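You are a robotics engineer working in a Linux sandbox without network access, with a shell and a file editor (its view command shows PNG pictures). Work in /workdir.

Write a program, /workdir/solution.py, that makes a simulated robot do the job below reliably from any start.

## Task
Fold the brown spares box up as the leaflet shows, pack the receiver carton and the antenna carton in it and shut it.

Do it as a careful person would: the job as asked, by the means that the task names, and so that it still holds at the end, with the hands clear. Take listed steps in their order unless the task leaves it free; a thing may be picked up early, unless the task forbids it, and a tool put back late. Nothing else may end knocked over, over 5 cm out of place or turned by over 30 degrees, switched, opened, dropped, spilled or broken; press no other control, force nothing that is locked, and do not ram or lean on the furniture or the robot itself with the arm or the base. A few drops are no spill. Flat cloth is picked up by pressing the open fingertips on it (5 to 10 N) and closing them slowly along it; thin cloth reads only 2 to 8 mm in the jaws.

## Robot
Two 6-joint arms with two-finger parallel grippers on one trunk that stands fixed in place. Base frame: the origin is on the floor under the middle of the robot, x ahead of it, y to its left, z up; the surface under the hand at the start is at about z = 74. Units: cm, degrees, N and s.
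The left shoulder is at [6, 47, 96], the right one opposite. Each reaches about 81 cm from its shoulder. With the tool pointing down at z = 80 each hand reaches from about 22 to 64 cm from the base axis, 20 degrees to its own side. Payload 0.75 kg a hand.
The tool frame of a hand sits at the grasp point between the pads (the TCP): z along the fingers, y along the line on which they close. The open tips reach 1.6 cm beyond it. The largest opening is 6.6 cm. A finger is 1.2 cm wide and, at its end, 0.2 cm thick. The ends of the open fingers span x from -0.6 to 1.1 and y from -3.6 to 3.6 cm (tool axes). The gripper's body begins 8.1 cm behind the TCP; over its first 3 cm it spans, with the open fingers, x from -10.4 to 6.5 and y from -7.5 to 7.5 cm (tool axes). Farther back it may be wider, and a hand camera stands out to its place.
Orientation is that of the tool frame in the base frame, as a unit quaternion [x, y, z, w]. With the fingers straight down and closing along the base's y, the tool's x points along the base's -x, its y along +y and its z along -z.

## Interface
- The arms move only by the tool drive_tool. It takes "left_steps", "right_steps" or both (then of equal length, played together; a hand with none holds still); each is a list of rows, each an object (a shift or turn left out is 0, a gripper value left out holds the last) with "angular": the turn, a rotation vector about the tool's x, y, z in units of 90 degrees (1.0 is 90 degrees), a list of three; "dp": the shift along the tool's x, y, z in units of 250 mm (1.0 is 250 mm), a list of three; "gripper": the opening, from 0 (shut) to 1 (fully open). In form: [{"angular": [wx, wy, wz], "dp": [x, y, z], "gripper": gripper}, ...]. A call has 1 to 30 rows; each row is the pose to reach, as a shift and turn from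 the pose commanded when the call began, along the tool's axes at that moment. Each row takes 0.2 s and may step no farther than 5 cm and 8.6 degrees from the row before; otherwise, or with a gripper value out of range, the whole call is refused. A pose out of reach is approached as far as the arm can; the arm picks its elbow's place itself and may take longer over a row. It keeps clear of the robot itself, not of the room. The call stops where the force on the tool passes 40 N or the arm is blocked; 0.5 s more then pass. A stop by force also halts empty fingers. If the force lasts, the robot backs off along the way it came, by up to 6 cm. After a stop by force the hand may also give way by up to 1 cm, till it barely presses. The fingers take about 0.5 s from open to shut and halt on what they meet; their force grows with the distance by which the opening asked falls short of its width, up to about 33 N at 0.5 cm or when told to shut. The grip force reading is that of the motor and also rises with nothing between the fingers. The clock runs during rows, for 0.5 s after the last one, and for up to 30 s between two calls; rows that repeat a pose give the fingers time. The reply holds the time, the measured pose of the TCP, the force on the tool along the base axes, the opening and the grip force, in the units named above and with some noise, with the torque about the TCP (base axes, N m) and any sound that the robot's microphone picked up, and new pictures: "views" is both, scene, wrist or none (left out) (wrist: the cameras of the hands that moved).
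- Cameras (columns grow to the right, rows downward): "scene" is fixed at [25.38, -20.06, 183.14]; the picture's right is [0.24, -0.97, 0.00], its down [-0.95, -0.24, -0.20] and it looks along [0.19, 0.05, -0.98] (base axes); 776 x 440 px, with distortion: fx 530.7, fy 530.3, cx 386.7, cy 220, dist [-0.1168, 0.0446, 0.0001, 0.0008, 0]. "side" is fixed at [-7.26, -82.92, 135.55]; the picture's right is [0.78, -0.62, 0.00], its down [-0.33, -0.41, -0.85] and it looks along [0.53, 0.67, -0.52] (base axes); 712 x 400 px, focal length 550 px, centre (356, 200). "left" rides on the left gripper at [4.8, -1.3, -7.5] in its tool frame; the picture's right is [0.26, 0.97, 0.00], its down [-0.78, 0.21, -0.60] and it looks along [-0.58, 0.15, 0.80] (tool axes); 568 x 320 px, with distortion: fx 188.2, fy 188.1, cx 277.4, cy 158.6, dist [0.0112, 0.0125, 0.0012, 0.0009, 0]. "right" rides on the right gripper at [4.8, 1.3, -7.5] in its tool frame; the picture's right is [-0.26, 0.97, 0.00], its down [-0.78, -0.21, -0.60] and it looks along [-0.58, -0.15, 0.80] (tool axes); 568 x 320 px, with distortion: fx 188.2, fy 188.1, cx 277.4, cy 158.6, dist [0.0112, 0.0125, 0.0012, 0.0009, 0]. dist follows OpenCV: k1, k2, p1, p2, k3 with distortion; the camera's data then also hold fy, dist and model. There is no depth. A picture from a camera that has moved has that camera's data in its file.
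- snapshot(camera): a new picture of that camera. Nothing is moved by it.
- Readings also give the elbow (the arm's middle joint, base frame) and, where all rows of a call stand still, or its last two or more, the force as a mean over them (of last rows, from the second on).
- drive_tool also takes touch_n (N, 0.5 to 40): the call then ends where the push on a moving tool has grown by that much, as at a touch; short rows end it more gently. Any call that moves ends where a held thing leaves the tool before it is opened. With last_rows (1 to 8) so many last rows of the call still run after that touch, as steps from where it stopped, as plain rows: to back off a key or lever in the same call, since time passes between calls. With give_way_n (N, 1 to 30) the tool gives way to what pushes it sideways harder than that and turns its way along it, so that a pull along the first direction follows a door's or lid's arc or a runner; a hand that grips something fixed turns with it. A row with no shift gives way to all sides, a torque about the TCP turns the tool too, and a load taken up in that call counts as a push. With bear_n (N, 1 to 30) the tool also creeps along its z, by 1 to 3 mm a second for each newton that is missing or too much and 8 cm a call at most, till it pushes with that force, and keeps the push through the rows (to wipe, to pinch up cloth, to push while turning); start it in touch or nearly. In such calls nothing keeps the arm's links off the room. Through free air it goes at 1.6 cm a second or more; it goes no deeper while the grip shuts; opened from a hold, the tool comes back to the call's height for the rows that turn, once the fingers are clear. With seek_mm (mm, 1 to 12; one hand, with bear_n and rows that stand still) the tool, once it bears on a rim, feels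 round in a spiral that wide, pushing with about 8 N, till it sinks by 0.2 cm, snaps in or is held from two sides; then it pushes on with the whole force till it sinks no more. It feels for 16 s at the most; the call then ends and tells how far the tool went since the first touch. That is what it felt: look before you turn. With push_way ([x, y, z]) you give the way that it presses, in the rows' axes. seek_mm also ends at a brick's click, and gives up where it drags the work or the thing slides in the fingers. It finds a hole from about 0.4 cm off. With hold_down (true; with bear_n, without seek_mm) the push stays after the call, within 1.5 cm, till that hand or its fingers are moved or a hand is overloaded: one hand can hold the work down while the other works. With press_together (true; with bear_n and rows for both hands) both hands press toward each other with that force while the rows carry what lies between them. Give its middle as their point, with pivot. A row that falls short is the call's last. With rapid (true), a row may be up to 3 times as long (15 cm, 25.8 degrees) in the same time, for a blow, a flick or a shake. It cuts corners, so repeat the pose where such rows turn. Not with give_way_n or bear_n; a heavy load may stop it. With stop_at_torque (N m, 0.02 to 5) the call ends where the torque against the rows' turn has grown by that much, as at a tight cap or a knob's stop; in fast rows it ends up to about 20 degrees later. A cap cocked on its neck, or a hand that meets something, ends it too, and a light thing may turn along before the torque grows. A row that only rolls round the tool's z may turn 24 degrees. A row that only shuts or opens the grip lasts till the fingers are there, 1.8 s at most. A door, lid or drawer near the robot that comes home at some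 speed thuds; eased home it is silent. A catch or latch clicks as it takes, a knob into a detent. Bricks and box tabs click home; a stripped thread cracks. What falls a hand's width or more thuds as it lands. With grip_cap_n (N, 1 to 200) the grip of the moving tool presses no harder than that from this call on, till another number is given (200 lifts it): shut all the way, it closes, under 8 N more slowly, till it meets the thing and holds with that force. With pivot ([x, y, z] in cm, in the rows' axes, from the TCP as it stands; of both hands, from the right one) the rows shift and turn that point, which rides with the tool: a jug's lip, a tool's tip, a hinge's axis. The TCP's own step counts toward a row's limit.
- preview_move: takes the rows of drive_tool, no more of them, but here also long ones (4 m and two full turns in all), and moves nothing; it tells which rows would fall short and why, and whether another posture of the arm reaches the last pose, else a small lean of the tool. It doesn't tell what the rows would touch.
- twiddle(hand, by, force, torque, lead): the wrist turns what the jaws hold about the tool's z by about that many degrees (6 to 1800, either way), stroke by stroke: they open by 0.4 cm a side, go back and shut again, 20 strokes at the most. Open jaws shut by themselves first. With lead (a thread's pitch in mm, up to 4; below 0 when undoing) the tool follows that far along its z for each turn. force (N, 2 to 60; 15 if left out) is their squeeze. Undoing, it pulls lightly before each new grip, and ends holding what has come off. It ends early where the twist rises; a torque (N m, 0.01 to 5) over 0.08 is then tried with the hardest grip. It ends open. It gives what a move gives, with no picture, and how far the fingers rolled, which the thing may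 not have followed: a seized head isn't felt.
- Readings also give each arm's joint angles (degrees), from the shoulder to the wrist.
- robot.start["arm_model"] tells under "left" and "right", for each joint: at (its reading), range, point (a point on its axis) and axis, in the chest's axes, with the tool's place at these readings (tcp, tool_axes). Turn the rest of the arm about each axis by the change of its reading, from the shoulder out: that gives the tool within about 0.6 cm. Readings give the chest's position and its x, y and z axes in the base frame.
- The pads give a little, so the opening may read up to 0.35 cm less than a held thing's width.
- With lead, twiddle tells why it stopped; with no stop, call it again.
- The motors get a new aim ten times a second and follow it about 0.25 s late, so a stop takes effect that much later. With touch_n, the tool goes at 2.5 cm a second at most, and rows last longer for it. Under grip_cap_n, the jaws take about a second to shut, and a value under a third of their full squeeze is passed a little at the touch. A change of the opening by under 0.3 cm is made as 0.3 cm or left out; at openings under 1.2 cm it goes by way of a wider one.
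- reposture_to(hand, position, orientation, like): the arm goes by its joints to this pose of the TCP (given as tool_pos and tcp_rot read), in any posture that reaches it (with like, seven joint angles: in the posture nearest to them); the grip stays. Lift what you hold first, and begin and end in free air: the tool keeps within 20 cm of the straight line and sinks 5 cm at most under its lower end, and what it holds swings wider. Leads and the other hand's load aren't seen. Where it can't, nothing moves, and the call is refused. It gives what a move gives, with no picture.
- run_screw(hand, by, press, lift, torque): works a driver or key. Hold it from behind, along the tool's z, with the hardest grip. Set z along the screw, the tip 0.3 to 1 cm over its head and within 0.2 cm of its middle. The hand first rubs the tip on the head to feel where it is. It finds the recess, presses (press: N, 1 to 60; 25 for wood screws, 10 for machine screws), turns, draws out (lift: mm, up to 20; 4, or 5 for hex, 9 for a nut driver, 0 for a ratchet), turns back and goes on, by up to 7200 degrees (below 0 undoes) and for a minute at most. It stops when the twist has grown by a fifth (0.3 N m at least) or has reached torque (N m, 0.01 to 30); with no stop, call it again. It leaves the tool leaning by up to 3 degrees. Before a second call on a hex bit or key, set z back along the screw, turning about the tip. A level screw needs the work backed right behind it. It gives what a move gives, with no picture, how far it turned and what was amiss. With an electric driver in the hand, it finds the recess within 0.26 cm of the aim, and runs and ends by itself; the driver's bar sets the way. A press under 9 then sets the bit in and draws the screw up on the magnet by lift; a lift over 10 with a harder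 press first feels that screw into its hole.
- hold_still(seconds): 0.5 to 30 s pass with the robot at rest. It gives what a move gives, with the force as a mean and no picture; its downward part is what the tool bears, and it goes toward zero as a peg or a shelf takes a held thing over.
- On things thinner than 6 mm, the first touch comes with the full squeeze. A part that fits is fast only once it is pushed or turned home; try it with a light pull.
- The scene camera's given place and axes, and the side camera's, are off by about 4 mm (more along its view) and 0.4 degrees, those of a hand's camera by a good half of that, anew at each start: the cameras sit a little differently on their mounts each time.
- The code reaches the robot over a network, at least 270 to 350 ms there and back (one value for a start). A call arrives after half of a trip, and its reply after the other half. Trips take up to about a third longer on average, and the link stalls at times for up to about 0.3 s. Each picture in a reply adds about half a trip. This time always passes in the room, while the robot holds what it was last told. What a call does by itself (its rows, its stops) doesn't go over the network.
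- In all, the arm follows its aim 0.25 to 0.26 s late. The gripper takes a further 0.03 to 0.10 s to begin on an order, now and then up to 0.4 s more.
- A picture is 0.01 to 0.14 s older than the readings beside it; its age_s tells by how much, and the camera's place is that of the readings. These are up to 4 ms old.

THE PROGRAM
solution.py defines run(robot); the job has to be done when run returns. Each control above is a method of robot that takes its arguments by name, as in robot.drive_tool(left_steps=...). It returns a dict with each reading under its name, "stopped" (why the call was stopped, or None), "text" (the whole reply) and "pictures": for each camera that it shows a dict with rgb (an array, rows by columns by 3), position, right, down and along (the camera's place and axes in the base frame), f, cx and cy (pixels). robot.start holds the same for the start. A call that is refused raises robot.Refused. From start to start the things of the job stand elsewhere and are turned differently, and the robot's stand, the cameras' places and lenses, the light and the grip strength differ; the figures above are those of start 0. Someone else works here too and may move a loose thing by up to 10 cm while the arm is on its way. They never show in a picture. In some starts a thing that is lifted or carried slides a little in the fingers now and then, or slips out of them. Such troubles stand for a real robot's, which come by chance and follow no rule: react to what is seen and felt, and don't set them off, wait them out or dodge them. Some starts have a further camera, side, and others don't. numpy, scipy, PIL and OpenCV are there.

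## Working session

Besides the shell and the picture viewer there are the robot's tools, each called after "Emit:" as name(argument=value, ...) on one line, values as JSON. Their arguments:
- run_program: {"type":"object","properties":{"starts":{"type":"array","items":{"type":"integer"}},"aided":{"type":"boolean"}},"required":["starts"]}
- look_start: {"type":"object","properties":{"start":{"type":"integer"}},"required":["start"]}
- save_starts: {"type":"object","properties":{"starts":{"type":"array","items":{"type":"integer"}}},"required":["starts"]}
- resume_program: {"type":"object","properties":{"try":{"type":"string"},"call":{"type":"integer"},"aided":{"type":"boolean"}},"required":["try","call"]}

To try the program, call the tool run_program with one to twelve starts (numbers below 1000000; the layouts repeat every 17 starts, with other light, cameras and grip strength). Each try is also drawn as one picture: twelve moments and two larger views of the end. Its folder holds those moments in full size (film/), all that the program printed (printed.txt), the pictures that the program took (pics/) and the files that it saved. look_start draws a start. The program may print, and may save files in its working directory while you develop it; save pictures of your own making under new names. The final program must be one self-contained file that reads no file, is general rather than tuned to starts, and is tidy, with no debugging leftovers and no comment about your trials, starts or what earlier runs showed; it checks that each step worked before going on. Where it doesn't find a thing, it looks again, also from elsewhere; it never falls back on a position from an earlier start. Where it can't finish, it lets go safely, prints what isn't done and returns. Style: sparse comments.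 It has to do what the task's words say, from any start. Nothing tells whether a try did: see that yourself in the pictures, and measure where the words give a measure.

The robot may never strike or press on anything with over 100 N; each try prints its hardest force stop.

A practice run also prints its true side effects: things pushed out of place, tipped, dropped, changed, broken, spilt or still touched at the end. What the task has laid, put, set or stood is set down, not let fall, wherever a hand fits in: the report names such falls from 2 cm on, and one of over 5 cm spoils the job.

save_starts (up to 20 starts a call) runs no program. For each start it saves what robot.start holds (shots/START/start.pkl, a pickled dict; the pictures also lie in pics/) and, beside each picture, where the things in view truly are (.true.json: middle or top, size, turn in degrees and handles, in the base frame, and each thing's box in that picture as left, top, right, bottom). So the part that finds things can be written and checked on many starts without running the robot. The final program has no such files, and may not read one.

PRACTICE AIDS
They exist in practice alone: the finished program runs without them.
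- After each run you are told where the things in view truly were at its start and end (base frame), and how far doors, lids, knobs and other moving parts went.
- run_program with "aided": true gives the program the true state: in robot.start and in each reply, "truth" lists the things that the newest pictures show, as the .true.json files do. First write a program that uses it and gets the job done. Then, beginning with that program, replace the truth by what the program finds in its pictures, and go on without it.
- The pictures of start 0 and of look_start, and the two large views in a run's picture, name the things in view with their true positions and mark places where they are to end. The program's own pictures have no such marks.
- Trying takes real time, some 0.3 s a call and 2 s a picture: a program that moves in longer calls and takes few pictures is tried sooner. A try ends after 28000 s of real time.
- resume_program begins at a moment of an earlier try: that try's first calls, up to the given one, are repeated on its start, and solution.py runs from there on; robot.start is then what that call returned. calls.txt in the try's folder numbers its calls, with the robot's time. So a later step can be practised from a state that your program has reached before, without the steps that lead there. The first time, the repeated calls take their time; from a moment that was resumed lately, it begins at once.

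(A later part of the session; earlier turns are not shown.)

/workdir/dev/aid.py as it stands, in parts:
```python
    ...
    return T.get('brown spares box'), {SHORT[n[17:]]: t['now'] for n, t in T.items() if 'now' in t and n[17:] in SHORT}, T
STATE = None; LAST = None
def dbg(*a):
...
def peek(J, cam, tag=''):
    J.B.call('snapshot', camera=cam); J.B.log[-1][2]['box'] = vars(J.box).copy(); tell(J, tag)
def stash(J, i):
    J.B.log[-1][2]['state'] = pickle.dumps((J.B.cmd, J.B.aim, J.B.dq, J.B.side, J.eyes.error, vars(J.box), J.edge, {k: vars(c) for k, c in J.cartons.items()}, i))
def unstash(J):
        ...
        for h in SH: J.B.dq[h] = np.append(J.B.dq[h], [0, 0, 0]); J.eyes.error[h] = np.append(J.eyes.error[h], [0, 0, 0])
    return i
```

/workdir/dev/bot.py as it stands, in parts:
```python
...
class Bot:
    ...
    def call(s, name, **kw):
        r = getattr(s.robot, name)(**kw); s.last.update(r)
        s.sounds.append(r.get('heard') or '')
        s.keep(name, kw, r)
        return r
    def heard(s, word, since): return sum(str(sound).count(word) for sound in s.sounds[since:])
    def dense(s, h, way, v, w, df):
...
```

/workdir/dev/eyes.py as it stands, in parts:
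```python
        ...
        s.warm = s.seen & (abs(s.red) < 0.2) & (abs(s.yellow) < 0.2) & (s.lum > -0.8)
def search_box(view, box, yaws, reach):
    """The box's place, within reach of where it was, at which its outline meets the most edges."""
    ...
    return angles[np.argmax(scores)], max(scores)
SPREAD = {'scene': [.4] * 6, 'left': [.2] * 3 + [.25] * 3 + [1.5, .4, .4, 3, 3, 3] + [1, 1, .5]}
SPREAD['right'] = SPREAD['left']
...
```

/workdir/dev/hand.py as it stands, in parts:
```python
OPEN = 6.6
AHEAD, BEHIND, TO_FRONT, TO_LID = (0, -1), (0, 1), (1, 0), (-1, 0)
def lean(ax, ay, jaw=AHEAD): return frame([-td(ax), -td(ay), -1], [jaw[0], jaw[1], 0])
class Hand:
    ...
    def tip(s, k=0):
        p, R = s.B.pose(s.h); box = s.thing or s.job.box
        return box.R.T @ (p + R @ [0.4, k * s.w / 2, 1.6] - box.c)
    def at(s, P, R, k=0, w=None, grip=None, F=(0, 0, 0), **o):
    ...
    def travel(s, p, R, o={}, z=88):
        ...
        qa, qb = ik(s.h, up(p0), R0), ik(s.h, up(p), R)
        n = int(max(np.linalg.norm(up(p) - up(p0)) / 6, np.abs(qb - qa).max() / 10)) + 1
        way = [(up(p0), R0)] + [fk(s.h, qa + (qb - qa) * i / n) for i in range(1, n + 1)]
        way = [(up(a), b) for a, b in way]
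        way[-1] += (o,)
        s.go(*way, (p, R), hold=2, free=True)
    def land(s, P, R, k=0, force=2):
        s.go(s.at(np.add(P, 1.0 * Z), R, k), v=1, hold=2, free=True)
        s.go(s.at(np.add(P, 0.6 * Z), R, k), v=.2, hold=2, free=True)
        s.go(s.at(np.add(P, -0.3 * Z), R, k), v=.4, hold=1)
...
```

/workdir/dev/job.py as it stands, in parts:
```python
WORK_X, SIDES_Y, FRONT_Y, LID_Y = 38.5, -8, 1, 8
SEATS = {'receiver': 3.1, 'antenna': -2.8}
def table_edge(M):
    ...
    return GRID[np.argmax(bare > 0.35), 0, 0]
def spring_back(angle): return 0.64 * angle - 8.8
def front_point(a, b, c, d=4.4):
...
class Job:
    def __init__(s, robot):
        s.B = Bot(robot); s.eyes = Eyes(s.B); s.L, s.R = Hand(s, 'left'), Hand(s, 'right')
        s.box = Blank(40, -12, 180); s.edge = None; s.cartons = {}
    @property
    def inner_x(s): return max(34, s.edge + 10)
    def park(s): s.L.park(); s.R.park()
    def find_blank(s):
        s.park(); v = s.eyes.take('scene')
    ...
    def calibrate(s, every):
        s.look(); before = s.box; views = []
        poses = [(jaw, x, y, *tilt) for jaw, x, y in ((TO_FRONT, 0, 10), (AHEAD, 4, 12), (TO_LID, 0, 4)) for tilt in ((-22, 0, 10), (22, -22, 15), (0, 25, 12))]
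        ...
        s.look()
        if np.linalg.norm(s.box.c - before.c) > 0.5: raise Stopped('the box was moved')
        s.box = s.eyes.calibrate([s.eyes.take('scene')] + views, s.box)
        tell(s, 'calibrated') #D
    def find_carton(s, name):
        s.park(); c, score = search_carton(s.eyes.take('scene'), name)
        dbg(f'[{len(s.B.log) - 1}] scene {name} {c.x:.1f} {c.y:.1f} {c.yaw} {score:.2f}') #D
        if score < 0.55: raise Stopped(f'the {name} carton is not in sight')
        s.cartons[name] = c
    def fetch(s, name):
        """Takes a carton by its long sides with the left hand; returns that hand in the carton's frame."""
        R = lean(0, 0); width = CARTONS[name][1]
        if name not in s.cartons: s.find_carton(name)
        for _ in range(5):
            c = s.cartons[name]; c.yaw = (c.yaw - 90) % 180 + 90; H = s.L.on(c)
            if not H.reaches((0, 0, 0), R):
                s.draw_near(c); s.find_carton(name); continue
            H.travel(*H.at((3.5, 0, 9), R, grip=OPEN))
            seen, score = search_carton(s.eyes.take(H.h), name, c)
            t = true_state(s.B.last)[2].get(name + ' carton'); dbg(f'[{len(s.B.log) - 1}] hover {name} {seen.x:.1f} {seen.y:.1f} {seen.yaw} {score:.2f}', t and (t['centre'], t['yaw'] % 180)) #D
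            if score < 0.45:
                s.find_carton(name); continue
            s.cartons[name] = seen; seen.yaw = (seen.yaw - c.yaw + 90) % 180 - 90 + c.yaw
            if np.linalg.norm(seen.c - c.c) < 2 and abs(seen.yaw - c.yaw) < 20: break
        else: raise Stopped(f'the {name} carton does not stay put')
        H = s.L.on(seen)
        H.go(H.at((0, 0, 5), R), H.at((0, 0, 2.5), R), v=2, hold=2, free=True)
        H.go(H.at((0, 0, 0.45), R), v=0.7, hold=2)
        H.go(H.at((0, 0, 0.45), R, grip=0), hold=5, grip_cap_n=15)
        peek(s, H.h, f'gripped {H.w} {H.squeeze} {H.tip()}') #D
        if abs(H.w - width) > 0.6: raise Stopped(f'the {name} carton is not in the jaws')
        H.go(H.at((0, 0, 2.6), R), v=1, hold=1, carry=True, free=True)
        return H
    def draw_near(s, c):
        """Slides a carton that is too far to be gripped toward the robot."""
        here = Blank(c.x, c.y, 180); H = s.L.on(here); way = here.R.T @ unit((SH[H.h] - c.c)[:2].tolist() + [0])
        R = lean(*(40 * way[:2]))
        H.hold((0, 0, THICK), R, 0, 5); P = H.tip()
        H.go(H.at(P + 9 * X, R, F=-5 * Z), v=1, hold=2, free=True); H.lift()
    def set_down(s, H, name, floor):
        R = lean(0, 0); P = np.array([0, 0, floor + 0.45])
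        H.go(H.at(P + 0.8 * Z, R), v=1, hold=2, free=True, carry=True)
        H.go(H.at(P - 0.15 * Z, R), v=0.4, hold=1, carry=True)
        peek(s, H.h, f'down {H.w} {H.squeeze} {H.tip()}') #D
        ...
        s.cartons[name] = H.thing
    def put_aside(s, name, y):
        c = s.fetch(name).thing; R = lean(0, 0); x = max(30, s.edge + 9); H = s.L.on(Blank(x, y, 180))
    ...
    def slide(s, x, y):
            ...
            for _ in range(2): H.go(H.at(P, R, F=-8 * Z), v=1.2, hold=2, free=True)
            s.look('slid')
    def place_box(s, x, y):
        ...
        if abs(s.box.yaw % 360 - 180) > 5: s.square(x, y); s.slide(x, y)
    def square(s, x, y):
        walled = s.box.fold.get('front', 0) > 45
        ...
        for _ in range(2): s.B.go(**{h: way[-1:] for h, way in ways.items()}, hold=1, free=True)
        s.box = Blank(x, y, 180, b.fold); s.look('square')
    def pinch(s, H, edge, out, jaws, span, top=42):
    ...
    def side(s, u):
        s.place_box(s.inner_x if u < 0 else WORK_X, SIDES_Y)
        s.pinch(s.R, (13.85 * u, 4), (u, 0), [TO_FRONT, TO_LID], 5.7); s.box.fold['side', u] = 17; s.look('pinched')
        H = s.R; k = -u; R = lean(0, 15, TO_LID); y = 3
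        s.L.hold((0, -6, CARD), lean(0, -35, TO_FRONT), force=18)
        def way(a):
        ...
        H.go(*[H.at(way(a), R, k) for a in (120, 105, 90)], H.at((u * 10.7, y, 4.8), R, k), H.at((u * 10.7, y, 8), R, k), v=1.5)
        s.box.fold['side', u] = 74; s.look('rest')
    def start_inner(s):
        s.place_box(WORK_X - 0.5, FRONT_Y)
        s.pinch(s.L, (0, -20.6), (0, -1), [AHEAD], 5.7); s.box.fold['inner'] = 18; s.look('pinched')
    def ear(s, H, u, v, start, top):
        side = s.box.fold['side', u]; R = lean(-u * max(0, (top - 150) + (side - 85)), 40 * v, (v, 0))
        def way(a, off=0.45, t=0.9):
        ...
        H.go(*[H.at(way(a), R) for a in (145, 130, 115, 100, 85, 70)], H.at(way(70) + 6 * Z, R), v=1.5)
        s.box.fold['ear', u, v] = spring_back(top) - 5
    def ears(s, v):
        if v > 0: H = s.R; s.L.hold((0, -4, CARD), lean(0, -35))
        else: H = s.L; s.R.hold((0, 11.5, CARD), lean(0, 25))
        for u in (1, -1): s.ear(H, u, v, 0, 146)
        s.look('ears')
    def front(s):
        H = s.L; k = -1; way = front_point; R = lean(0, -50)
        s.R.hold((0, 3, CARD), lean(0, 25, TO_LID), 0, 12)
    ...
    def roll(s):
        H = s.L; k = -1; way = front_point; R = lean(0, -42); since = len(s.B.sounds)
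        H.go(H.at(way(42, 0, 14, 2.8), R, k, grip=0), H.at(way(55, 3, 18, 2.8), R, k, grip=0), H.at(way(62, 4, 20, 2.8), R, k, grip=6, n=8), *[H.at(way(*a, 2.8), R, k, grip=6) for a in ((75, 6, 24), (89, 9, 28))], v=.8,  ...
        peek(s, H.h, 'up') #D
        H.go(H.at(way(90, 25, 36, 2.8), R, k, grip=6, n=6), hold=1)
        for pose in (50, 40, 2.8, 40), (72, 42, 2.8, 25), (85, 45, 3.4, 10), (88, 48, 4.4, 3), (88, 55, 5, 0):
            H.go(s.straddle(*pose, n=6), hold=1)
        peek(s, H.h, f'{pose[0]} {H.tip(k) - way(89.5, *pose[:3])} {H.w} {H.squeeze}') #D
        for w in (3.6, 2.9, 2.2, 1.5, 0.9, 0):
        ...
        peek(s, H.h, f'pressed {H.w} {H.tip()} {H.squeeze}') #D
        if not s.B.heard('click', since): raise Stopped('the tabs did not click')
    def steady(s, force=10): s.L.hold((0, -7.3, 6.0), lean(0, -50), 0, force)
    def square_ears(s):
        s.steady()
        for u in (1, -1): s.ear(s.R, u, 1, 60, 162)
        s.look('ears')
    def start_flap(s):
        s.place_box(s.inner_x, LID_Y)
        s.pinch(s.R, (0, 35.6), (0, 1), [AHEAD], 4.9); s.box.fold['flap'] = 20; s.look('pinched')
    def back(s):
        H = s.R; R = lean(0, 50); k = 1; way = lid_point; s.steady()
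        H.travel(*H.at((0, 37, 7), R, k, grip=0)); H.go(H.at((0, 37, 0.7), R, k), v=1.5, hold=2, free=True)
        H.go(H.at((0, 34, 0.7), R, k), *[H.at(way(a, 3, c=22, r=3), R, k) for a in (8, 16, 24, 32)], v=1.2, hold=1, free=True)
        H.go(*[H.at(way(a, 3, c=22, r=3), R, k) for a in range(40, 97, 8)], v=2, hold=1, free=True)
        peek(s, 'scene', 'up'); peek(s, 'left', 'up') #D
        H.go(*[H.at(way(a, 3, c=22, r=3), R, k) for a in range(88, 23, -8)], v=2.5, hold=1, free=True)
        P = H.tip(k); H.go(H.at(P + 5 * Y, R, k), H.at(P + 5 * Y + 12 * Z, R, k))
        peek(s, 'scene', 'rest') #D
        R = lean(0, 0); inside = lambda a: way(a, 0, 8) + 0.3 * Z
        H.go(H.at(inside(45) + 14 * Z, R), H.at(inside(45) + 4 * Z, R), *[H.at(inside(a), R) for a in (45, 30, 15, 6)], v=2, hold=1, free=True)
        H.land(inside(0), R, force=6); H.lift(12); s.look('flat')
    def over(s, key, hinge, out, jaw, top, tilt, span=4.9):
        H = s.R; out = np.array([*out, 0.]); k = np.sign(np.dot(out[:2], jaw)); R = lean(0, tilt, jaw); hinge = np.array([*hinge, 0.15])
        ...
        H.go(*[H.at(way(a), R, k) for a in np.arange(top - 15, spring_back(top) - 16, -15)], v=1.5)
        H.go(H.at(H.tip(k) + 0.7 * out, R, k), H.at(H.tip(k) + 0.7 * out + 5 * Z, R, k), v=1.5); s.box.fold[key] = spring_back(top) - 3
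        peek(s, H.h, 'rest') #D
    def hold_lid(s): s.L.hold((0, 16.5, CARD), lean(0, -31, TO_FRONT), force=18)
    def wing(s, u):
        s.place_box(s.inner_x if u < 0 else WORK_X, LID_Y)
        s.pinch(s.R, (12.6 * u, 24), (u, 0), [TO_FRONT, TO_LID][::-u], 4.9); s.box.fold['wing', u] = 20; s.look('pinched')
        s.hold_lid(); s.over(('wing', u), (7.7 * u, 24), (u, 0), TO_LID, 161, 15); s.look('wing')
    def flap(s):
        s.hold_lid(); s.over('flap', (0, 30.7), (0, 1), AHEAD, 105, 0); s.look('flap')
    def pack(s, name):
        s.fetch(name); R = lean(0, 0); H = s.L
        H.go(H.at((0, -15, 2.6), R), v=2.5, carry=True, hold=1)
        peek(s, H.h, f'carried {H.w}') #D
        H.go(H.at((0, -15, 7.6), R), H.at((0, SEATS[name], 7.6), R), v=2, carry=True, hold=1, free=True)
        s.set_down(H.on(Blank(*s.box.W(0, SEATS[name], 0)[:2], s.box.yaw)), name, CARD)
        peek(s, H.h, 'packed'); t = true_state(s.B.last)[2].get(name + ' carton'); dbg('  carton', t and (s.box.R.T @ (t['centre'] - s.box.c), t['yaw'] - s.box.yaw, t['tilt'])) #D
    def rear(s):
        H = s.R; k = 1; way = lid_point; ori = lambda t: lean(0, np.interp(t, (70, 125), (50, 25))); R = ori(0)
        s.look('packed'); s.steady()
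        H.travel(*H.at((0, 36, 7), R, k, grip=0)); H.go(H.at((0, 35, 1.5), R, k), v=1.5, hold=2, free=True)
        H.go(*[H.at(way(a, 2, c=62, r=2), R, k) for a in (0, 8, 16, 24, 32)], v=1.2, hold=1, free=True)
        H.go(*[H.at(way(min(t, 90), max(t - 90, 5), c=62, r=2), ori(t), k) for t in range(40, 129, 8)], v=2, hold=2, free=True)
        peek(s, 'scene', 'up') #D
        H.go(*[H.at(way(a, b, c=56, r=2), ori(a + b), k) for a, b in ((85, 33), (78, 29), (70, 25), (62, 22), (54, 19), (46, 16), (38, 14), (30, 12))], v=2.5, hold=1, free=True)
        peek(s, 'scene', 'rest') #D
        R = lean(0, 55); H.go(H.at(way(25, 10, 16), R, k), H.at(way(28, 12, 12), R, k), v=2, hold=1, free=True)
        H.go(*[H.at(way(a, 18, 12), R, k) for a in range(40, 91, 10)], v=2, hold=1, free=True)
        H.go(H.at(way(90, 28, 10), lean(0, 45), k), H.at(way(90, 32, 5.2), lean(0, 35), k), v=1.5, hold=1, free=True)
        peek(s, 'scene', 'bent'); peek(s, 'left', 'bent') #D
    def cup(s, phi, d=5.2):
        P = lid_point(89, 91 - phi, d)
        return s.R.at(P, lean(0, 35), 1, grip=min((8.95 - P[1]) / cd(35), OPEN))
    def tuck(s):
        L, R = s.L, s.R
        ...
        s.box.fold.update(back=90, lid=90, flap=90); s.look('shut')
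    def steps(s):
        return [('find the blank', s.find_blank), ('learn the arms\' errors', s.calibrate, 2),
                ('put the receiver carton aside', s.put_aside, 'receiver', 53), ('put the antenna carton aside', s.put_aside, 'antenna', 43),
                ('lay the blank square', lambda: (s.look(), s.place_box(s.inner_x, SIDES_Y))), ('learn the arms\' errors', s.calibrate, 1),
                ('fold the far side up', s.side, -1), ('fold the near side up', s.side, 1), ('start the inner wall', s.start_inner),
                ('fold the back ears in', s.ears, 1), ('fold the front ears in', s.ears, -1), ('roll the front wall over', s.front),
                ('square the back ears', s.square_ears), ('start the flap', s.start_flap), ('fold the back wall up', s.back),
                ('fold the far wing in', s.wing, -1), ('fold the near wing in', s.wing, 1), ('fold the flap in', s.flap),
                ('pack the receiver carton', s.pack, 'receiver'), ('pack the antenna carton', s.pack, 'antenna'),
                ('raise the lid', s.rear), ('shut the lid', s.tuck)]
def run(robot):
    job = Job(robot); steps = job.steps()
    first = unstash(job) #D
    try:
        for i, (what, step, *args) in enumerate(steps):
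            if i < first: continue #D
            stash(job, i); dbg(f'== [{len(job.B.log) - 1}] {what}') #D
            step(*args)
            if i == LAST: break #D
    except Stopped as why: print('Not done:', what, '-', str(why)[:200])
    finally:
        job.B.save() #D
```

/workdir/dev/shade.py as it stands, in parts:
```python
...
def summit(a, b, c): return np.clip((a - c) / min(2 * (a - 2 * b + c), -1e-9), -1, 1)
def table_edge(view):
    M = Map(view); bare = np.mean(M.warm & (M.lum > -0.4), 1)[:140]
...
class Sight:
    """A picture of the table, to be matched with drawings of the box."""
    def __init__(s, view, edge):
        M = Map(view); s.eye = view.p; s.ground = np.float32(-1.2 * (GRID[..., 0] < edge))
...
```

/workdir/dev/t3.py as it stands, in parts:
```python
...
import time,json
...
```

```bash
cd /workdir/dev; cp job.py job_old.py; python3 - <<'EOF'
from sub import *
import re
t=open('eyes.py').read()
a=t.index('def search_box'); b=t.index('SPREAD = {')
open('eyes.py','w').write(t[:a]+t[b:])
sub('vis.py','''def rim_points(k, step, creases):
    """Place, direction and outward normal of points round a panel, with or without its creases."""''','''def rim_points(k, step=0.6):
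    """Place, direction and outward normal of points round a panel."""''',
"        if not creases: P = P[~np.any([covers(j, P + 0.05 * n, 0.01) for j in PANELS if j != k], 0)]\n","",
"rim_points(k, 0.6, True)","rim_points(k)","CUTS = {k: rim_points(k, 0.2, False) for k in PANELS}\n","",
"    def frames(s):","    def local(s, P): return s.R.T @ (P - s.c)\n    def folded(s, fold): return Blank(s.x, s.y, s.yaw, {**s.fold, **fold})\n    def frames(s):",
"def outline(s, eye, panels=PANELS, clear=0.6):","def outline(s, eye):","for k in panels:","for k in PANELS:","for d in (0.1, clear)]","for d in (0.1, 0.6)]")
sub('shade.py',"    def angles(s, box, k, angles): return np.array([s.misfit(Blank(box.x, box.y, box.yaw, {**box.fold, k: a})) for a in angles])\n",
'''def likeliest(sights, box, folds, inertia=0):
    """The box with the one of these folds that fits the pictures best; it stays as it is unless that fits better by inertia."""
    boxes = [box] + [box.folded(fold) for fold in folds]
    return boxes[np.argmin([sum(sight.misfit(b) for sight in sights) - inertia * (b is box) for b in boxes])]
''')
sub('hand.py',"AHEAD, BEHIND, TO_FRONT, TO_LID = (0, -1), (0, 1), (1, 0), (-1, 0)","AHEAD, TO_FRONT, TO_LID = (0, -1), (1, 0), (-1, 0)",
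"""        p, R = s.B.pose(s.h); box = s.thing or s.job.box
        return box.R.T @ (p + R @ [0.4, k * s.w / 2, 1.6] - box.c)""","""        p, R = s.B.pose(s.h)
        return (s.thing or s.job.box).local(p + R @ [0.4, k * s.w / 2, 1.6])""",
"""        n = int(max(np.linalg.norm(up(p) - up(p0)) / 6, np.abs(qb - qa).max() / 10)) + 1
        way = [(up(p0), R0)] + [fk(s.h, qa + (qb - qa) * i / n) for i in range(1, n + 1)]
        way = [(up(a), b) for a, b in way]
        way[-1] += (o,)
        s.go(*way, (p, R), hold=2, free=True)
""","""        n = int(max(np.linalg.norm(up(p) - up(p0)) / 3.5, np.abs(qb - qa).max() / 6.5)) + 1
        way = [(up(a), b, {'v': 4.4}) for a, b in (fk(s.h, q) for q in np.linspace(qa, qb, n + 1))]
        s.go((up(p0), R0), *way[:-1], (up(p), R, o), (p, R), w=7.5, hold=2, free=True)
""",
"""    def land(s, P, R, k=0, force=2):
""","""    def land(s, P, R, k=0, force=2):
        if s.thing is None: s.job.confirm()
""",
"""    def park(s):""","""    def let_go(s):
        p, R = s.B.pose(s.h)
        if p[2] > 98: return
        s.go((p, R, {'g': 1} if s.w > 0.4 else {}), hold=4)
        s.go((p + 1.5 * Z, R), (p + 3 * Z - 5 * R[:, 2], R), v=1, grip_cap_n=200)
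    def park(s):""")
sub('bot.py',"""        r = getattr(s.robot, name)(**kw); s.last.update(r)
""","""        try: r = getattr(s.robot, name)(**kw)
        except s.robot.Refused as why:
            for h in SH: s.settle(h)
            raise Stopped(why)
        s.last.update(r)
""")
t=open('job.py').read()
a=t.index('def table_edge'); b=t.index('def spring_back'); t=t[:a]+t[b:]
t=t.replace("SEATS = {","SPOTS = {'receiver': 53, 'antenna': 43}\nSEATS = {")
open('job.py','w').write(t)
redo('job.py','__init__','''    def __init__(s, robot):
        s.B = Bot(robot); s.eyes = Eyes(s.B); s.L, s.R = Hand(s, 'left'), Hand(s, 'right')
        s.box = s.edge = s.sight = s.carried = None; s.cartons = {}
''')
redo('job.py','find_blank','''    def survey(s):
        """Pictures of the table: first the scene camera's, then the hands' from above."""
        s.park(); yield s.eyes.take('scene')
        for H, y in (s.L, 20), (s.R, -20):
            H.travel(np.array([30, y, 105.]), DOWN); view = s.eyes.take(H.h); H.park(); yield view
''')
redo('job.py','look','''    def look(s, *creases):
        """Finds the box, and checks these creases against the picture."""
        for view in s.survey():
            s.edge = s.edge or table_edge(view); s.sight = Sight(view, s.edge)
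            box, score = s.sight.find(s.box, 13, 14) if s.box else (Blank(0, 0, 0), 0)
            if score < 0.5: box, score = s.sight.find(Blank(50, -10, 180, box.fold), 35, 180)
            if score > 0.3: break
        else: raise Stopped('the box is not in sight')
        for _ in range(3):
            s.box = box
            for k in creases: box = likeliest([s.sight], box, [{k: a} for a in range(0, 100, 10)], 15)
            if box is s.box: break
            box = s.sight.find(box, 2, 2)[0]
        s.B.log[-1][2]['box'] = vars(s.box.folded({})); tell(s, f'look {score:.2f} ' + ' '.join(f'{nick(k)}:{s.box.fold.get(k, 0):.0f}' for k in creases if len(creases) < 5)) #D
    def confirm(s):
        """Before the first touch: is the box still where it was seen?"""
        if any(force.any() for _, _, force in s.B.aim.values()): return
        sight = Sight(s.eyes.take('scene'), s.edge)
        dbg(f'  [{len(s.B.log) - 1}] confirm {sight.find(s.box, 12, 6)[1]:.2f} {sight.shifted(s.box, 0.75)[0]:.2f}') #D
        if sight.find(s.box, 12, 6)[1] > sight.shifted(s.box, 0.75)[0] + 0.12: raise Stopped('the box was moved')
    def angle(s, k): return s.box.fold.get(k, 0)
    def expect(s, creases, angle):
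        """Looks whether the creases have come to rest at about this angle."""
        s.box.fold.update(dict.fromkeys(creases, angle)); s.look(*creases)
        if min(map(s.angle, creases)) < 45: raise Stopped('the card did not stay folded')
    def recover(s):
        if s.carried: s.put_back()
        for H in s.L, s.R: H.let_go()
        s.park()
''')
sub('job.py',"s.look(); before = s.box; views = []","before = s.box; views = []",
"""        if np.linalg.norm(s.box.c - before.c) > 0.5: raise Stopped('the box was moved')
        s.box = s.eyes.calibrate([s.eyes.take('scene')] + views, s.box)
""","""        if np.linalg.norm(s.box.c - before.c) > 0.5 or abs(s.box.yaw - before.yaw) > 1.5: raise Stopped('the box was moved')
        view = s.eyes.take('scene'); s.box = s.eyes.calibrate([view] + views, s.box); s.edge = table_edge(view)
        dbg('  edge', s.edge, 'dense', s.box.local(Sight(view, s.edge).find(s.box, 2, 2)[0].c)) #D
""")
redo('job.py','find_carton','''    def find_carton(s, name):
        for view in s.survey():
            c, score = search_carton(view, name)
            dbg(f'[{len(s.B.log) - 1}] {view.cam} {name} {c.x:.1f} {c.y:.1f} {c.yaw} {score:.2f}') #D
            if score > (0.55 if name == 'receiver' else 0.45): break
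        else: raise Stopped(f'the {name} carton is not in sight')
        s.cartons[name] = c
    def in_box(s, c): return s.angle('front') > 45 and np.abs(s.box.local(c.c)).max() < 8
''')
redo('job.py','fetch','''    def fetch(s, name):
        """Takes a carton by its long sides with the left hand and lifts it clear."""
        R = lean(0, 0)
        for _ in range(5):
            if name not in s.cartons: s.find_carton(name)
            c = s.cartons.pop(name); c.yaw = (c.yaw - 90) % 180 + 90; H = s.L.on(c); floor = CARD * s.in_box(c)
            if not H.reaches((0, 0, 0), R):
                s.drag(c, c.c + 9 * unit((SH['left'] - c.c) * [1, 1, 0]), 40); continue
            if floor and np.linalg.norm(c.c - s.box.c) > 3.6:
                s.R.hold((0, 11.5, CARD), lean(0, 25)); s.drag(c, s.box.c, 0); continue
            H.travel(*H.at((3.5, 0, 9), R, grip=OPEN))
            seen, score = search_carton(s.eyes.take(H.h), name, c)
            t = true_state(s.B.last)[2].get(name + ' carton'); dbg(f'[{len(s.B.log) - 1}] hover {name} {seen.x:.1f} {seen.y:.1f} {seen.yaw} {score:.2f}', t and (t['centre'], t['yaw'] % 180)) #D
            if score < (0.25 if floor else 0.42): continue
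            seen.yaw = (seen.yaw - c.yaw + 90) % 180 - 90 + c.yaw
            if np.linalg.norm(seen.c - c.c) < 2 and abs(seen.yaw - c.yaw) < 20: break
            s.cartons[name] = seen
        else: raise Stopped(f'the {name} carton does not stay put')
        H = s.L.on(seen)
        H.go(H.at((0, 0, 7), R), H.at((0, 0, 2.5), R), v=2, hold=2, free=True)
        H.go(H.at((0, 0, floor + 0.45), R), v=0.7, hold=2)
        H.go(H.at((0, 0, floor + 0.45), R, grip=0), hold=5, grip_cap_n=15)
        peek(s, H.h, f'gripped {H.w} {H.squeeze} {H.tip()}') #D
        s.carried = name; s.carry(seen, HIGH if floor else LOW)
        return seen
    def carry(s, place, height):
        """Moves the held carton level to above this place, and checks that it is still held."""
        H = s.L.on(place); name = s.carried
        try:
            H.go(H.at((0, 0, height), lean(0, 0)), v=2.5 if height > 2 else 1, hold=2, carry=True, free=True)
        finally:
            if abs(H.w - CARTONS[name][1]) > 0.6: s.carried = None
        if not s.carried: raise Stopped(f'the {name} carton is not in the jaws')
''')
redo('job.py','draw_near','''    def drag(s, c, goal, tilt):
        """Slides a carton that can't be gripped where it lies."""
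        H = s.L.on(Blank(c.x, c.y, 180)); way = H.thing.local(goal); R = lean(*(tilt * unit(way)[:2]))
        H.hold((0, 0, THICK), R, 0, 5)
        H.go(H.at(H.tip() + way, R, F=-5 * Z), v=1, hold=2, free=True); H.lift()
''')
redo('job.py','set_down','''    def set_down(s, place, floor):
        H = s.L.on(place); R = lean(0, 0); P = np.array([0, 0, floor + 0.45]); name = s.carried
        s.carry(place, floor + 1.25); s.carried = None
        H.go(H.at(P - 0.15 * Z, R), v=0.4, hold=1)
        peek(s, H.h, f'down {H.w} {H.squeeze} {H.tip()}') #D
        H.go(H.at(P, R, grip=CARTONS[name][1] + 0.7), hold=3)
        H.go(H.at(P + 2 * Z, R), v=0.7, grip_cap_n=200); H.go(H.at(P + 9 * Z, R), v=2, hold=1, free=True)
        s.cartons[name] = place
    def put_back(s):
        """Carries the held carton to its spot beside the work."""
        x, y, z = s.B.pose('left')[0]; spot = Blank(max(30, s.edge + 8.5), SPOTS[s.carried], 180)
        height = HIGH if z > TABLE + 6 or s.in_box(Blank(x, y, 0)) else LOW
        for place in Blank(x, y, 180), Blank(spot.x, y, 180), spot: s.carry(place, height)
        s.set_down(spot, 0)
''')
redo('job.py','put_aside','''    def put_aside(s, name):
        s.fetch(name); s.put_back()
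''')
sub('job.py',"SEATS = {","LOW, HIGH = 2.6, 8.6\nSEATS = {","s.look('slid')","s.look()","s.look('square')","s.look()")
sub('job.py',"""        s.place_box(s.inner_x if u < 0 else WORK_X, SIDES_Y)
        s.pinch(s.R, (13.85 * u, 4), (u, 0), [TO_FRONT, TO_LID], 5.7); s.box.fold['side', u] = 17; s.look('pinched')
""","""        s.place_box(s.inner_x if u < 0 else WORK_X, SIDES_Y)
        if s.angle(('side', u)) < 25:
            s.pinch(s.R, (13.85 * u, 4), (u, 0), [TO_FRONT, TO_LID], 5.7); s.box.fold['side', u] = 19; s.look()
""","s.box.fold['side', u] = 74; s.look('rest')","s.expect([('side', u)], 74)",
"s.box.fold['inner'] = 18; s.look('pinched')","s.box.fold['inner'] = 15; s.look()",
"side = s.box.fold['side', u]; R","side = 89 if start else 74; R",
"        s.box.fold['ear', u, v] = spring_back(top) - 5\n","",
"""        for u in (1, -1): s.ear(H, u, v, 0, 146)
        s.look('ears')
""","""        for u in (1, -1):
            if s.angle(('ear', u, v)) < 60: s.ear(H, u, v, 0, 146)
        s.expect([('ear', u, v) for u in (1, -1)], 79)
""")
redo('job.py','front','''    def raise_front(s):
        H = s.L; k = -1; way = front_point; R = lean(0, -50)
        s.R.hold((0, 3, CARD), lean(0, 25, TO_LID), 0, 12)
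        H.travel(*H.at((0, -22, 7), R, k, grip=0)); H.go(H.at((0, -22, 0.7), R, k), v=1.5, hold=2, free=True)
        H.go(H.at((0, -19.3, 0.7), R, k), *[H.at(way(*a), R, k) for a in ((15, 3, 20), (30, 4, 22), (45, 5, 23), (65, 6, 24), (82, 6, 24))], v=.8, hold=1, free=True)
        peek(s, H.h, 'up') #D
        H.go(*[H.at(way(*a), R, k) for a in ((65, 3, 18), (45, 0, 14), (30, 0, 14))], v=1.5, hold=1, free=True)
        s.R.lift(8); s.box.fold.update(front=39, inner=16)
        peek(s, H.h, 'rest') #D
    def front(s):
        H = s.L; k = -1; way = front_point; R = lean(0, -42)
        if s.angle('inner') < 50:
            s.raise_front(); s.brace()
            H.go(H.at(way(42, 0, 14, 2.8), R, k, grip=0), H.at(way(55, 3, 18, 2.8), R, k, grip=0), H.at(way(62, 4, 20, 2.8), R, k, grip=6, n=8), *[H.at(way(*a, 2.8), R, k, grip=6) for a in ((75, 6, 24), (89, 9, 28))], v=.8, hold=1, free=True)
            peek(s, H.h, 'up') #D
            H.go(H.at(way(90, 25, 36, 2.8), R, k, grip=6, n=6), hold=1)
        else:
            s.brace(); R = lean(0, -55); outside = lambda a: (0, -8.85 - 3 * cd(a), 0.15 + 3 * sd(a))
            H.travel(*H.at((0, -16, 8), R, 1, grip=OPEN)); H.go(H.at((0, -16, 1), R, 1), v=1.5, hold=1, free=True)
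            H.go(*[H.at(outside(a), R, 1) for a in (25, 45, 65, 88)], v=0.6, hold=1, free=True)
            peek(s, H.h, 'up again') #D
        s.box.fold.update(front=40, top=25, inner=90); s.roll(); s.R.lift(6)
        s.box.fold.update({('side', u): 89 for u in (1, -1)}, front=90, top=88, inner=92)
        s.box.fold.update({('ear', u, -1): 90 for u in (1, -1)}); s.expect(['front'], 90)
''')
sub('job.py','''        H = s.L; k = -1; way = front_point; R = lean(0, -42); since = len(s.B.sounds)
        H.go(H.at(way(42, 0, 14, 2.8), R, k, grip=0), H.at(way(55, 3, 18, 2.8), R, k, grip=0), H.at(way(62, 4, 20, 2.8), R, k, grip=6, n=8), *[H.at(way(*a, 2.8), R, k, grip=6) for a in ((75, 6, 24), (89, 9, 28))], v=.8, hold=1, free=True)
        peek(s, H.h, 'up') #D
        H.go(H.at(way(90, 25, 36, 2.8), R, k, grip=6, n=6), hold=1)
''','''        """Rolls the inner wall over the ears, squeezes it to the front wall and presses its tabs home."""
        H = s.L
''',"{pose[0]} {H.tip(k) - way(89.5, *pose[:3])}","rolled {H.tip(-1) - front_point(89.5, *pose[:3])}",
"s.B.heard('click', since)","s.B.heard('click')",
"""        for u in (1, -1): s.ear(s.R, u, 1, 60, 162)
        s.look('ears')
""","""        for u in (1, -1): s.ear(s.R, u, 1, 55, 162)
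        s.expect([('ear', u, 1) for u in (1, -1)], 89)
""","s.box.fold['flap'] = 20; s.look('pinched')","s.box.fold['flap'] = 21; s.look()",
"""        peek(s, 'scene', 'up'); peek(s, 'left', 'up') #D
""","""        seen = likeliest([Sight(s.eyes.take('scene'), s.edge)], s.box, [dict(back=88, lid=12), dict(back=14, lid=80), dict(back=0, lid=0)])
        tell(s, f"up {seen.fold.get('back')}") #D
""","        peek(s, 'scene', 'rest') #D\n        R = lean(0, 0); inside","        R = lean(0, 0); inside",
"H.lift(12); s.look('flat')","H.lift(12); s.look()\n        if seen.fold.get('back') != 88: raise Stopped('the back wall did not rise')",
"    def back(s):\n","    def back(s):\n        s.flatten(); s.square_ears(); s.start_flap()\n",
"; s.box.fold[key] = spring_back(top) - 3\n        peek(s, H.h, 'rest') #D\n","\n","def over(s, key, hinge","def over(s, hinge")
sub('job.py',"s.flatten(); s.square_ears()","s.square_ears()")
sub('bot.py',"def heard(s, word, since): return sum(str(sound).count(word) for sound in s.sounds[since:])","def heard(s, word): return any(word in str(sound) for sound in s.sounds)")
redo('job.py','wing','''    def wing(s, u):
        s.place_box(s.inner_x if u < 0 else WORK_X, LID_Y)
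        if s.angle(('wing', u)) < 25:
            s.pinch(s.R, (12.6 * u, 24), (u, 0), [TO_FRONT, TO_LID][::-u], 4.9); s.box.fold['wing', u] = 20; s.look()
        s.hold_lid(); s.over((7.7 * u, 24), (u, 0), TO_LID, 160, 15); s.expect([('wing', u)], 91)
''')
redo('job.py','flap','''    def flap(s):
        if s.angle('flap') < 10: s.start_flap()
        s.hold_lid(); s.over((0, 30.7), (0, 1), AHEAD, 107, 0)
        close = Sight(s.eyes.take('right'), s.edge); s.box.fold['flap'] = 55; s.look()
        s.box = likeliest([close, s.sight], s.box, [{'flap': a} for a in (0, 20, 45, 65)], 15)
        tell(s, f"flap {s.angle('flap')}") #D
        if s.angle('flap') < 40: raise Stopped('the flap did not stay folded')
''')
redo('job.py','pack','''    def pack(s, name):
        at = lambda y: Blank(*s.box.W(0, y, 0)[:2], s.box.yaw); seat = SEATS[name]
        if not s.in_box(s.fetch(name)):
            s.carry(at(-16), LOW); s.confirm(); s.carry(at(-16), HIGH)
        s.carry(at(seat), HIGH); s.set_down(at(seat), CARD); s.look()
        c, score = search_carton(s.sight.view, name, s.box, 8); del s.cartons[name]
        t = true_state(s.B.last)[2].get(name + ' carton'); dbg('  carton', s.box.local(c.c), c.yaw, score, t and (s.box.local(t['centre']), t['yaw'] - s.box.yaw, t['tilt'])) #D
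        if score < 0.25 or np.linalg.norm(c.c - at(seat).c) > 2: raise Stopped(f'the {name} carton is not in its place')
''')
sub('shade.py',"s.eye = view.p;","s.view = view;","render(box, s.eye, s.ground)","render(box, s.view.p, s.ground)")
redo('job.py','rear','''    def rear(s):
        """Lifts the lid by its flap till the back wall stands, then takes it lower down."""
        H = s.R; k = 1; way = lid_point; ori = lambda t: lean(0, np.interp(t, (70, 125), (50, 25))); R = ori(0)
        s.steady()
        if s.angle('back') + s.angle('lid') < 35:
            H.travel(*H.at((0, 36, 7), R, k, grip=0)); H.go(H.at((0, 35, 1.5), R, k), v=1.5, hold=2, free=True)
            H.go(*[H.at(way(a, 2, c=62, r=2), R, k) for a in (0, 8, 16, 24, 32)], v=1.2, hold=1, free=True)
            H.go(*[H.at(way(min(t, 90), max(t - 90, 5), c=62, r=2), ori(t), k) for t in range(40, 129, 8)], v=2, hold=2, free=True)
            peek(s, 'scene', 'up') #D
            H.go(*[H.at(way(a, b, c=56, r=2), ori(a + b), k) for a, b in ((85, 33), (78, 29), (70, 25), (62, 22), (54, 19), (46, 16), (38, 14), (30, 12))], v=2.5, hold=1, free=True)
        else: H.travel(*H.at((0, 36, 14), R, k, grip=0))
        R = lean(0, 55); H.go(H.at(way(25, 10, 16), R, k), H.at(way(28, 12, 12), R, k), v=2, hold=1, free=True)
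        H.go(*[H.at(way(a, 18, 12), R, k) for a in range(40, 91, 10)], v=2, hold=1, free=True)
        H.go(H.at(way(90, 28, 10), lean(0, 45), k), H.at(way(90, 32, 5.2), lean(0, 35), k), v=1.5, hold=1, free=True)
        s.box.fold.update(back=50, lid=30)
        peek(s, 'left', 'bent') #D
''')
redo('job.py','tuck','''    def watch_lid(s, lids, flaps):
        """Measures the box, its lid and its flap while the right hand holds them; gives whether the flap is in."""
        sight = Sight(s.eyes.take('scene'), s.edge); box = s.box.folded(dict(back=90, lid=np.mean(lids), flap=flaps[0]))
        for _ in range(2):
            box = sight.find(box, 2, 2)[0]
            box = likeliest([sight], box, [dict(lid=a, flap=c) for a in lids for c in flaps])
        s.box = box
        s.B.log[-1][2]['box'] = vars(s.box.folded({})); tell(s, f"watch {s.angle('lid')} {s.angle('flap')}") #D
        return s.angle('flap') > 70
    def tuck(s):
        """The left hand guides the flap's edge over the front wall while the right hand lowers the lid."""
        L, R = s.L, s.R; T = lean(0, -27)
        L.go(L.at((0, -15, 7.8), T), hold=2, free=True)
        s.watch_lid(range(58, 76, 3), [55])
        R.go(s.cup(23), v=.3, hold=2, free=True)
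        L.go(L.at((0, -12, 8), T), hold=2, free=True)
        L.go(L.at((0, -10.5, 8), T), L.at((0, -9, 7.2), T), L.at((0, -7.4, 6.6), T, F=2 * Y), v=.5, hold=2)
        peek(s, 'scene', f'horn {L.tip()}') #D
        s.B.go(left=[L.at((0, -7.4, 6.4), lean(0, -34), F=2 * Y, n=6)], right=[s.cup(16)], v=.2, hold=2)
        peek(s, 'scene', f'in {L.tip()}') #D
        s.B.go(left=[L.at((0, -7.7, 6.4), lean(0, -42), n=6)], right=[s.cup(10)], v=.2, hold=2)
        peek(s, 'scene', f'in {L.tip()}') #D
        L.go(L.at((0, -10, 7), lean(0, -42)), L.at((0, -17, 8), T), v=1.5)
        return s.watch_lid(range(68, 90, 4), [90, 55, 35])
    def shut(s):
        L, R = s.L, s.R; s.rear()
        R.go(s.cup(50), s.cup(40), s.cup(28), v=.4, hold=2, free=True)
        L.lift(1); L.go(L.at((0, -13.5, 7.8), lean(0, -45)), v=1.5)
        for _ in range(3):
            R.go(s.cup(23), v=.3, hold=2, free=True)
            if s.tuck(): break
        else: raise Stopped('the flap did not go in')
        T = lean(0, -15)
        L.go(L.at((0, -14, 14), T), L.at((0, -6, 12), T), hold=1, free=True); L.go(L.at((0, -6.3, 6.1), T, F=-3 * Z), v=.3, hold=3)
        peek(s, 'scene', f'shut {L.tip()}') #D
        R.go(R.at(R.tip() + [0, 3, 4], lean(0, 35), grip=OPEN)); R.park(); L.lift(5); L.park()
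        s.B.call('hold_still', seconds=3); s.box.fold.update(back=90, lid=90, flap=90); s.look('back', 'lid')
        if min(s.angle('back'), s.angle('lid')) < 85: raise Stopped('the lid sprang open')
''')
redo('job.py','steps','''    def steps(s):
        return [('find the blank', s.look), ('learn the arms\\' errors', s.calibrate, 2),
                ('put the receiver carton aside', s.put_aside, 'receiver'), ('put the antenna carton aside', s.put_aside, 'antenna'),
                ('lay the blank square', s.lay_out), ('learn the arms\\' errors', s.calibrate, 1),
                ('fold the far side up', s.side, -1), ('fold the near side up', s.side, 1), ('start the inner wall', s.start_inner),
                ('fold the back ears in', s.ears, 1), ('fold the front ears in', s.ears, -1), ('roll the front wall over', s.front),
                ('fold the back wall up', s.back), ('fold the far wing in', s.wing, -1), ('fold the near wing in', s.wing, 1), ('fold the flap in', s.flap),
                ('pack the receiver carton', s.pack, 'receiver'), ('pack the antenna carton', s.pack, 'antenna'), ('shut the lid', s.shut)]
    def attempt(s, what, step, *args):
        for again in range(4):
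            try:
                if again:
                    s.recover(); s.look(*[k for k in PANELS if k not in ('base', 'top', 'flap')])
                    dbg('  believed', {nick(k): a for k, a in s.box.fold.items()}) #D
                step(*args)
                return True
            except Stopped as why:
                print(f'Trouble ({what}): {why}')
                dbg(f'!! [{len(s.B.log) - 1}] {why}'); peek(s, 'scene') #D
        return False
''')
sub('job.py',"    def square(s, x, y):","    def lay_out(s):\n        s.look(); s.place_box(s.inner_x, SIDES_Y)\n    def square(s, x, y):")
redo('job.py','run','''def run(robot):
    job = Job(robot); steps = job.steps()
    first = unstash(job) #D
    job.B.save() #D
    import atexit #D
    for i, step in enumerate(steps):
        if i < first: continue #D
        stash(job, i); dbg(f'== [{len(job.B.log) - 1}] {step[0]}'); job.B.save() #D
        if not job.attempt(*step):
            print('Not done:', ', '.join(what for what, *_ in steps[i:]))
            try: job.recover()
            except Stopped as why: print('The hands could not be parked:', why)
            break
        if i == LAST: break #D
    job.B.save() #D
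''')
sub('job.py',"    job.B.save() #D\n    import atexit #D\n","")
sub('aid.py',"vars(J.box), J.edge,","J.box and vars(J.box), J.edge,","J.B.call('snapshot', camera=cam); J.B.log[-1][2]['box'] = vars(J.box).copy(); tell(J, tag)","if not J.box or not J.B.last.get('truth'): return\n    J.B.call('snapshot', camera=cam); J.B.log[-1][2]['box'] = vars(J.box.folded({})); tell(J, tag)",
"    return i\n","    if J.box.fold.get('front', 0) > 45: J.B.sounds.append('click')\n    return i if len(STEPMAP) == 0 else STEPMAP[i]\n","STATE = None; LAST = None","STATE = None; LAST = None; STEPMAP = {}")
sub('../mk.sh',"eyes.py cart.py","eyes.py shade.py cart.py")
EOF
cd ..; ./mk.sh job.py; python3 -c "import solution"; python3 - <<'EOF'
# undefined-name check
import ast,builtins,solution
src=open('/workdir/solution.py').read(); T=ast.parse(src)
names={n.id for n in ast.walk(T) if isinstance(n,ast.Name) and isinstance(n.ctx,ast.Load)}
bound={n.id for n in ast.walk(T) if isinstance(n,ast.Name) and isinstance(n.ctx,ast.Store)}|{a.arg for n in ast.walk(T) if isinstance(n,ast.arguments) for a in n.args+[x for x in (n.vararg,n.kwarg) if x]}|set(dir(solution))|set(dir(builtins))|{'why'}
print(names-bound)
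attrs={n.attr for n in ast.walk(T) if isinstance(n,ast.Attribute)}|names
print('unused',[n.name for n in ast.walk(T) if isinstance(n,ast.FunctionDef) and n.name not in attrs])
J=[c for c in T.body if isinstance(c,ast.ClassDef) and c.name=='Job'][0]
print({n.attr for n in ast.walk(J) if isinstance(n,ast.Attribute) and isinstance(n.value,ast.Name) and n.value.id=='s'}-set(dir(solution.Job)))
EOF
```

```text
{'unpack'}
unused ['run', '__init__', '__init__', '__init__', '__init__', '__init__', '__init__', '__init__', '__init__']
{'sight', 'edge', 'eyes', 'box', 'carried', 'cartons', 'B', 'R', 'L'}
```

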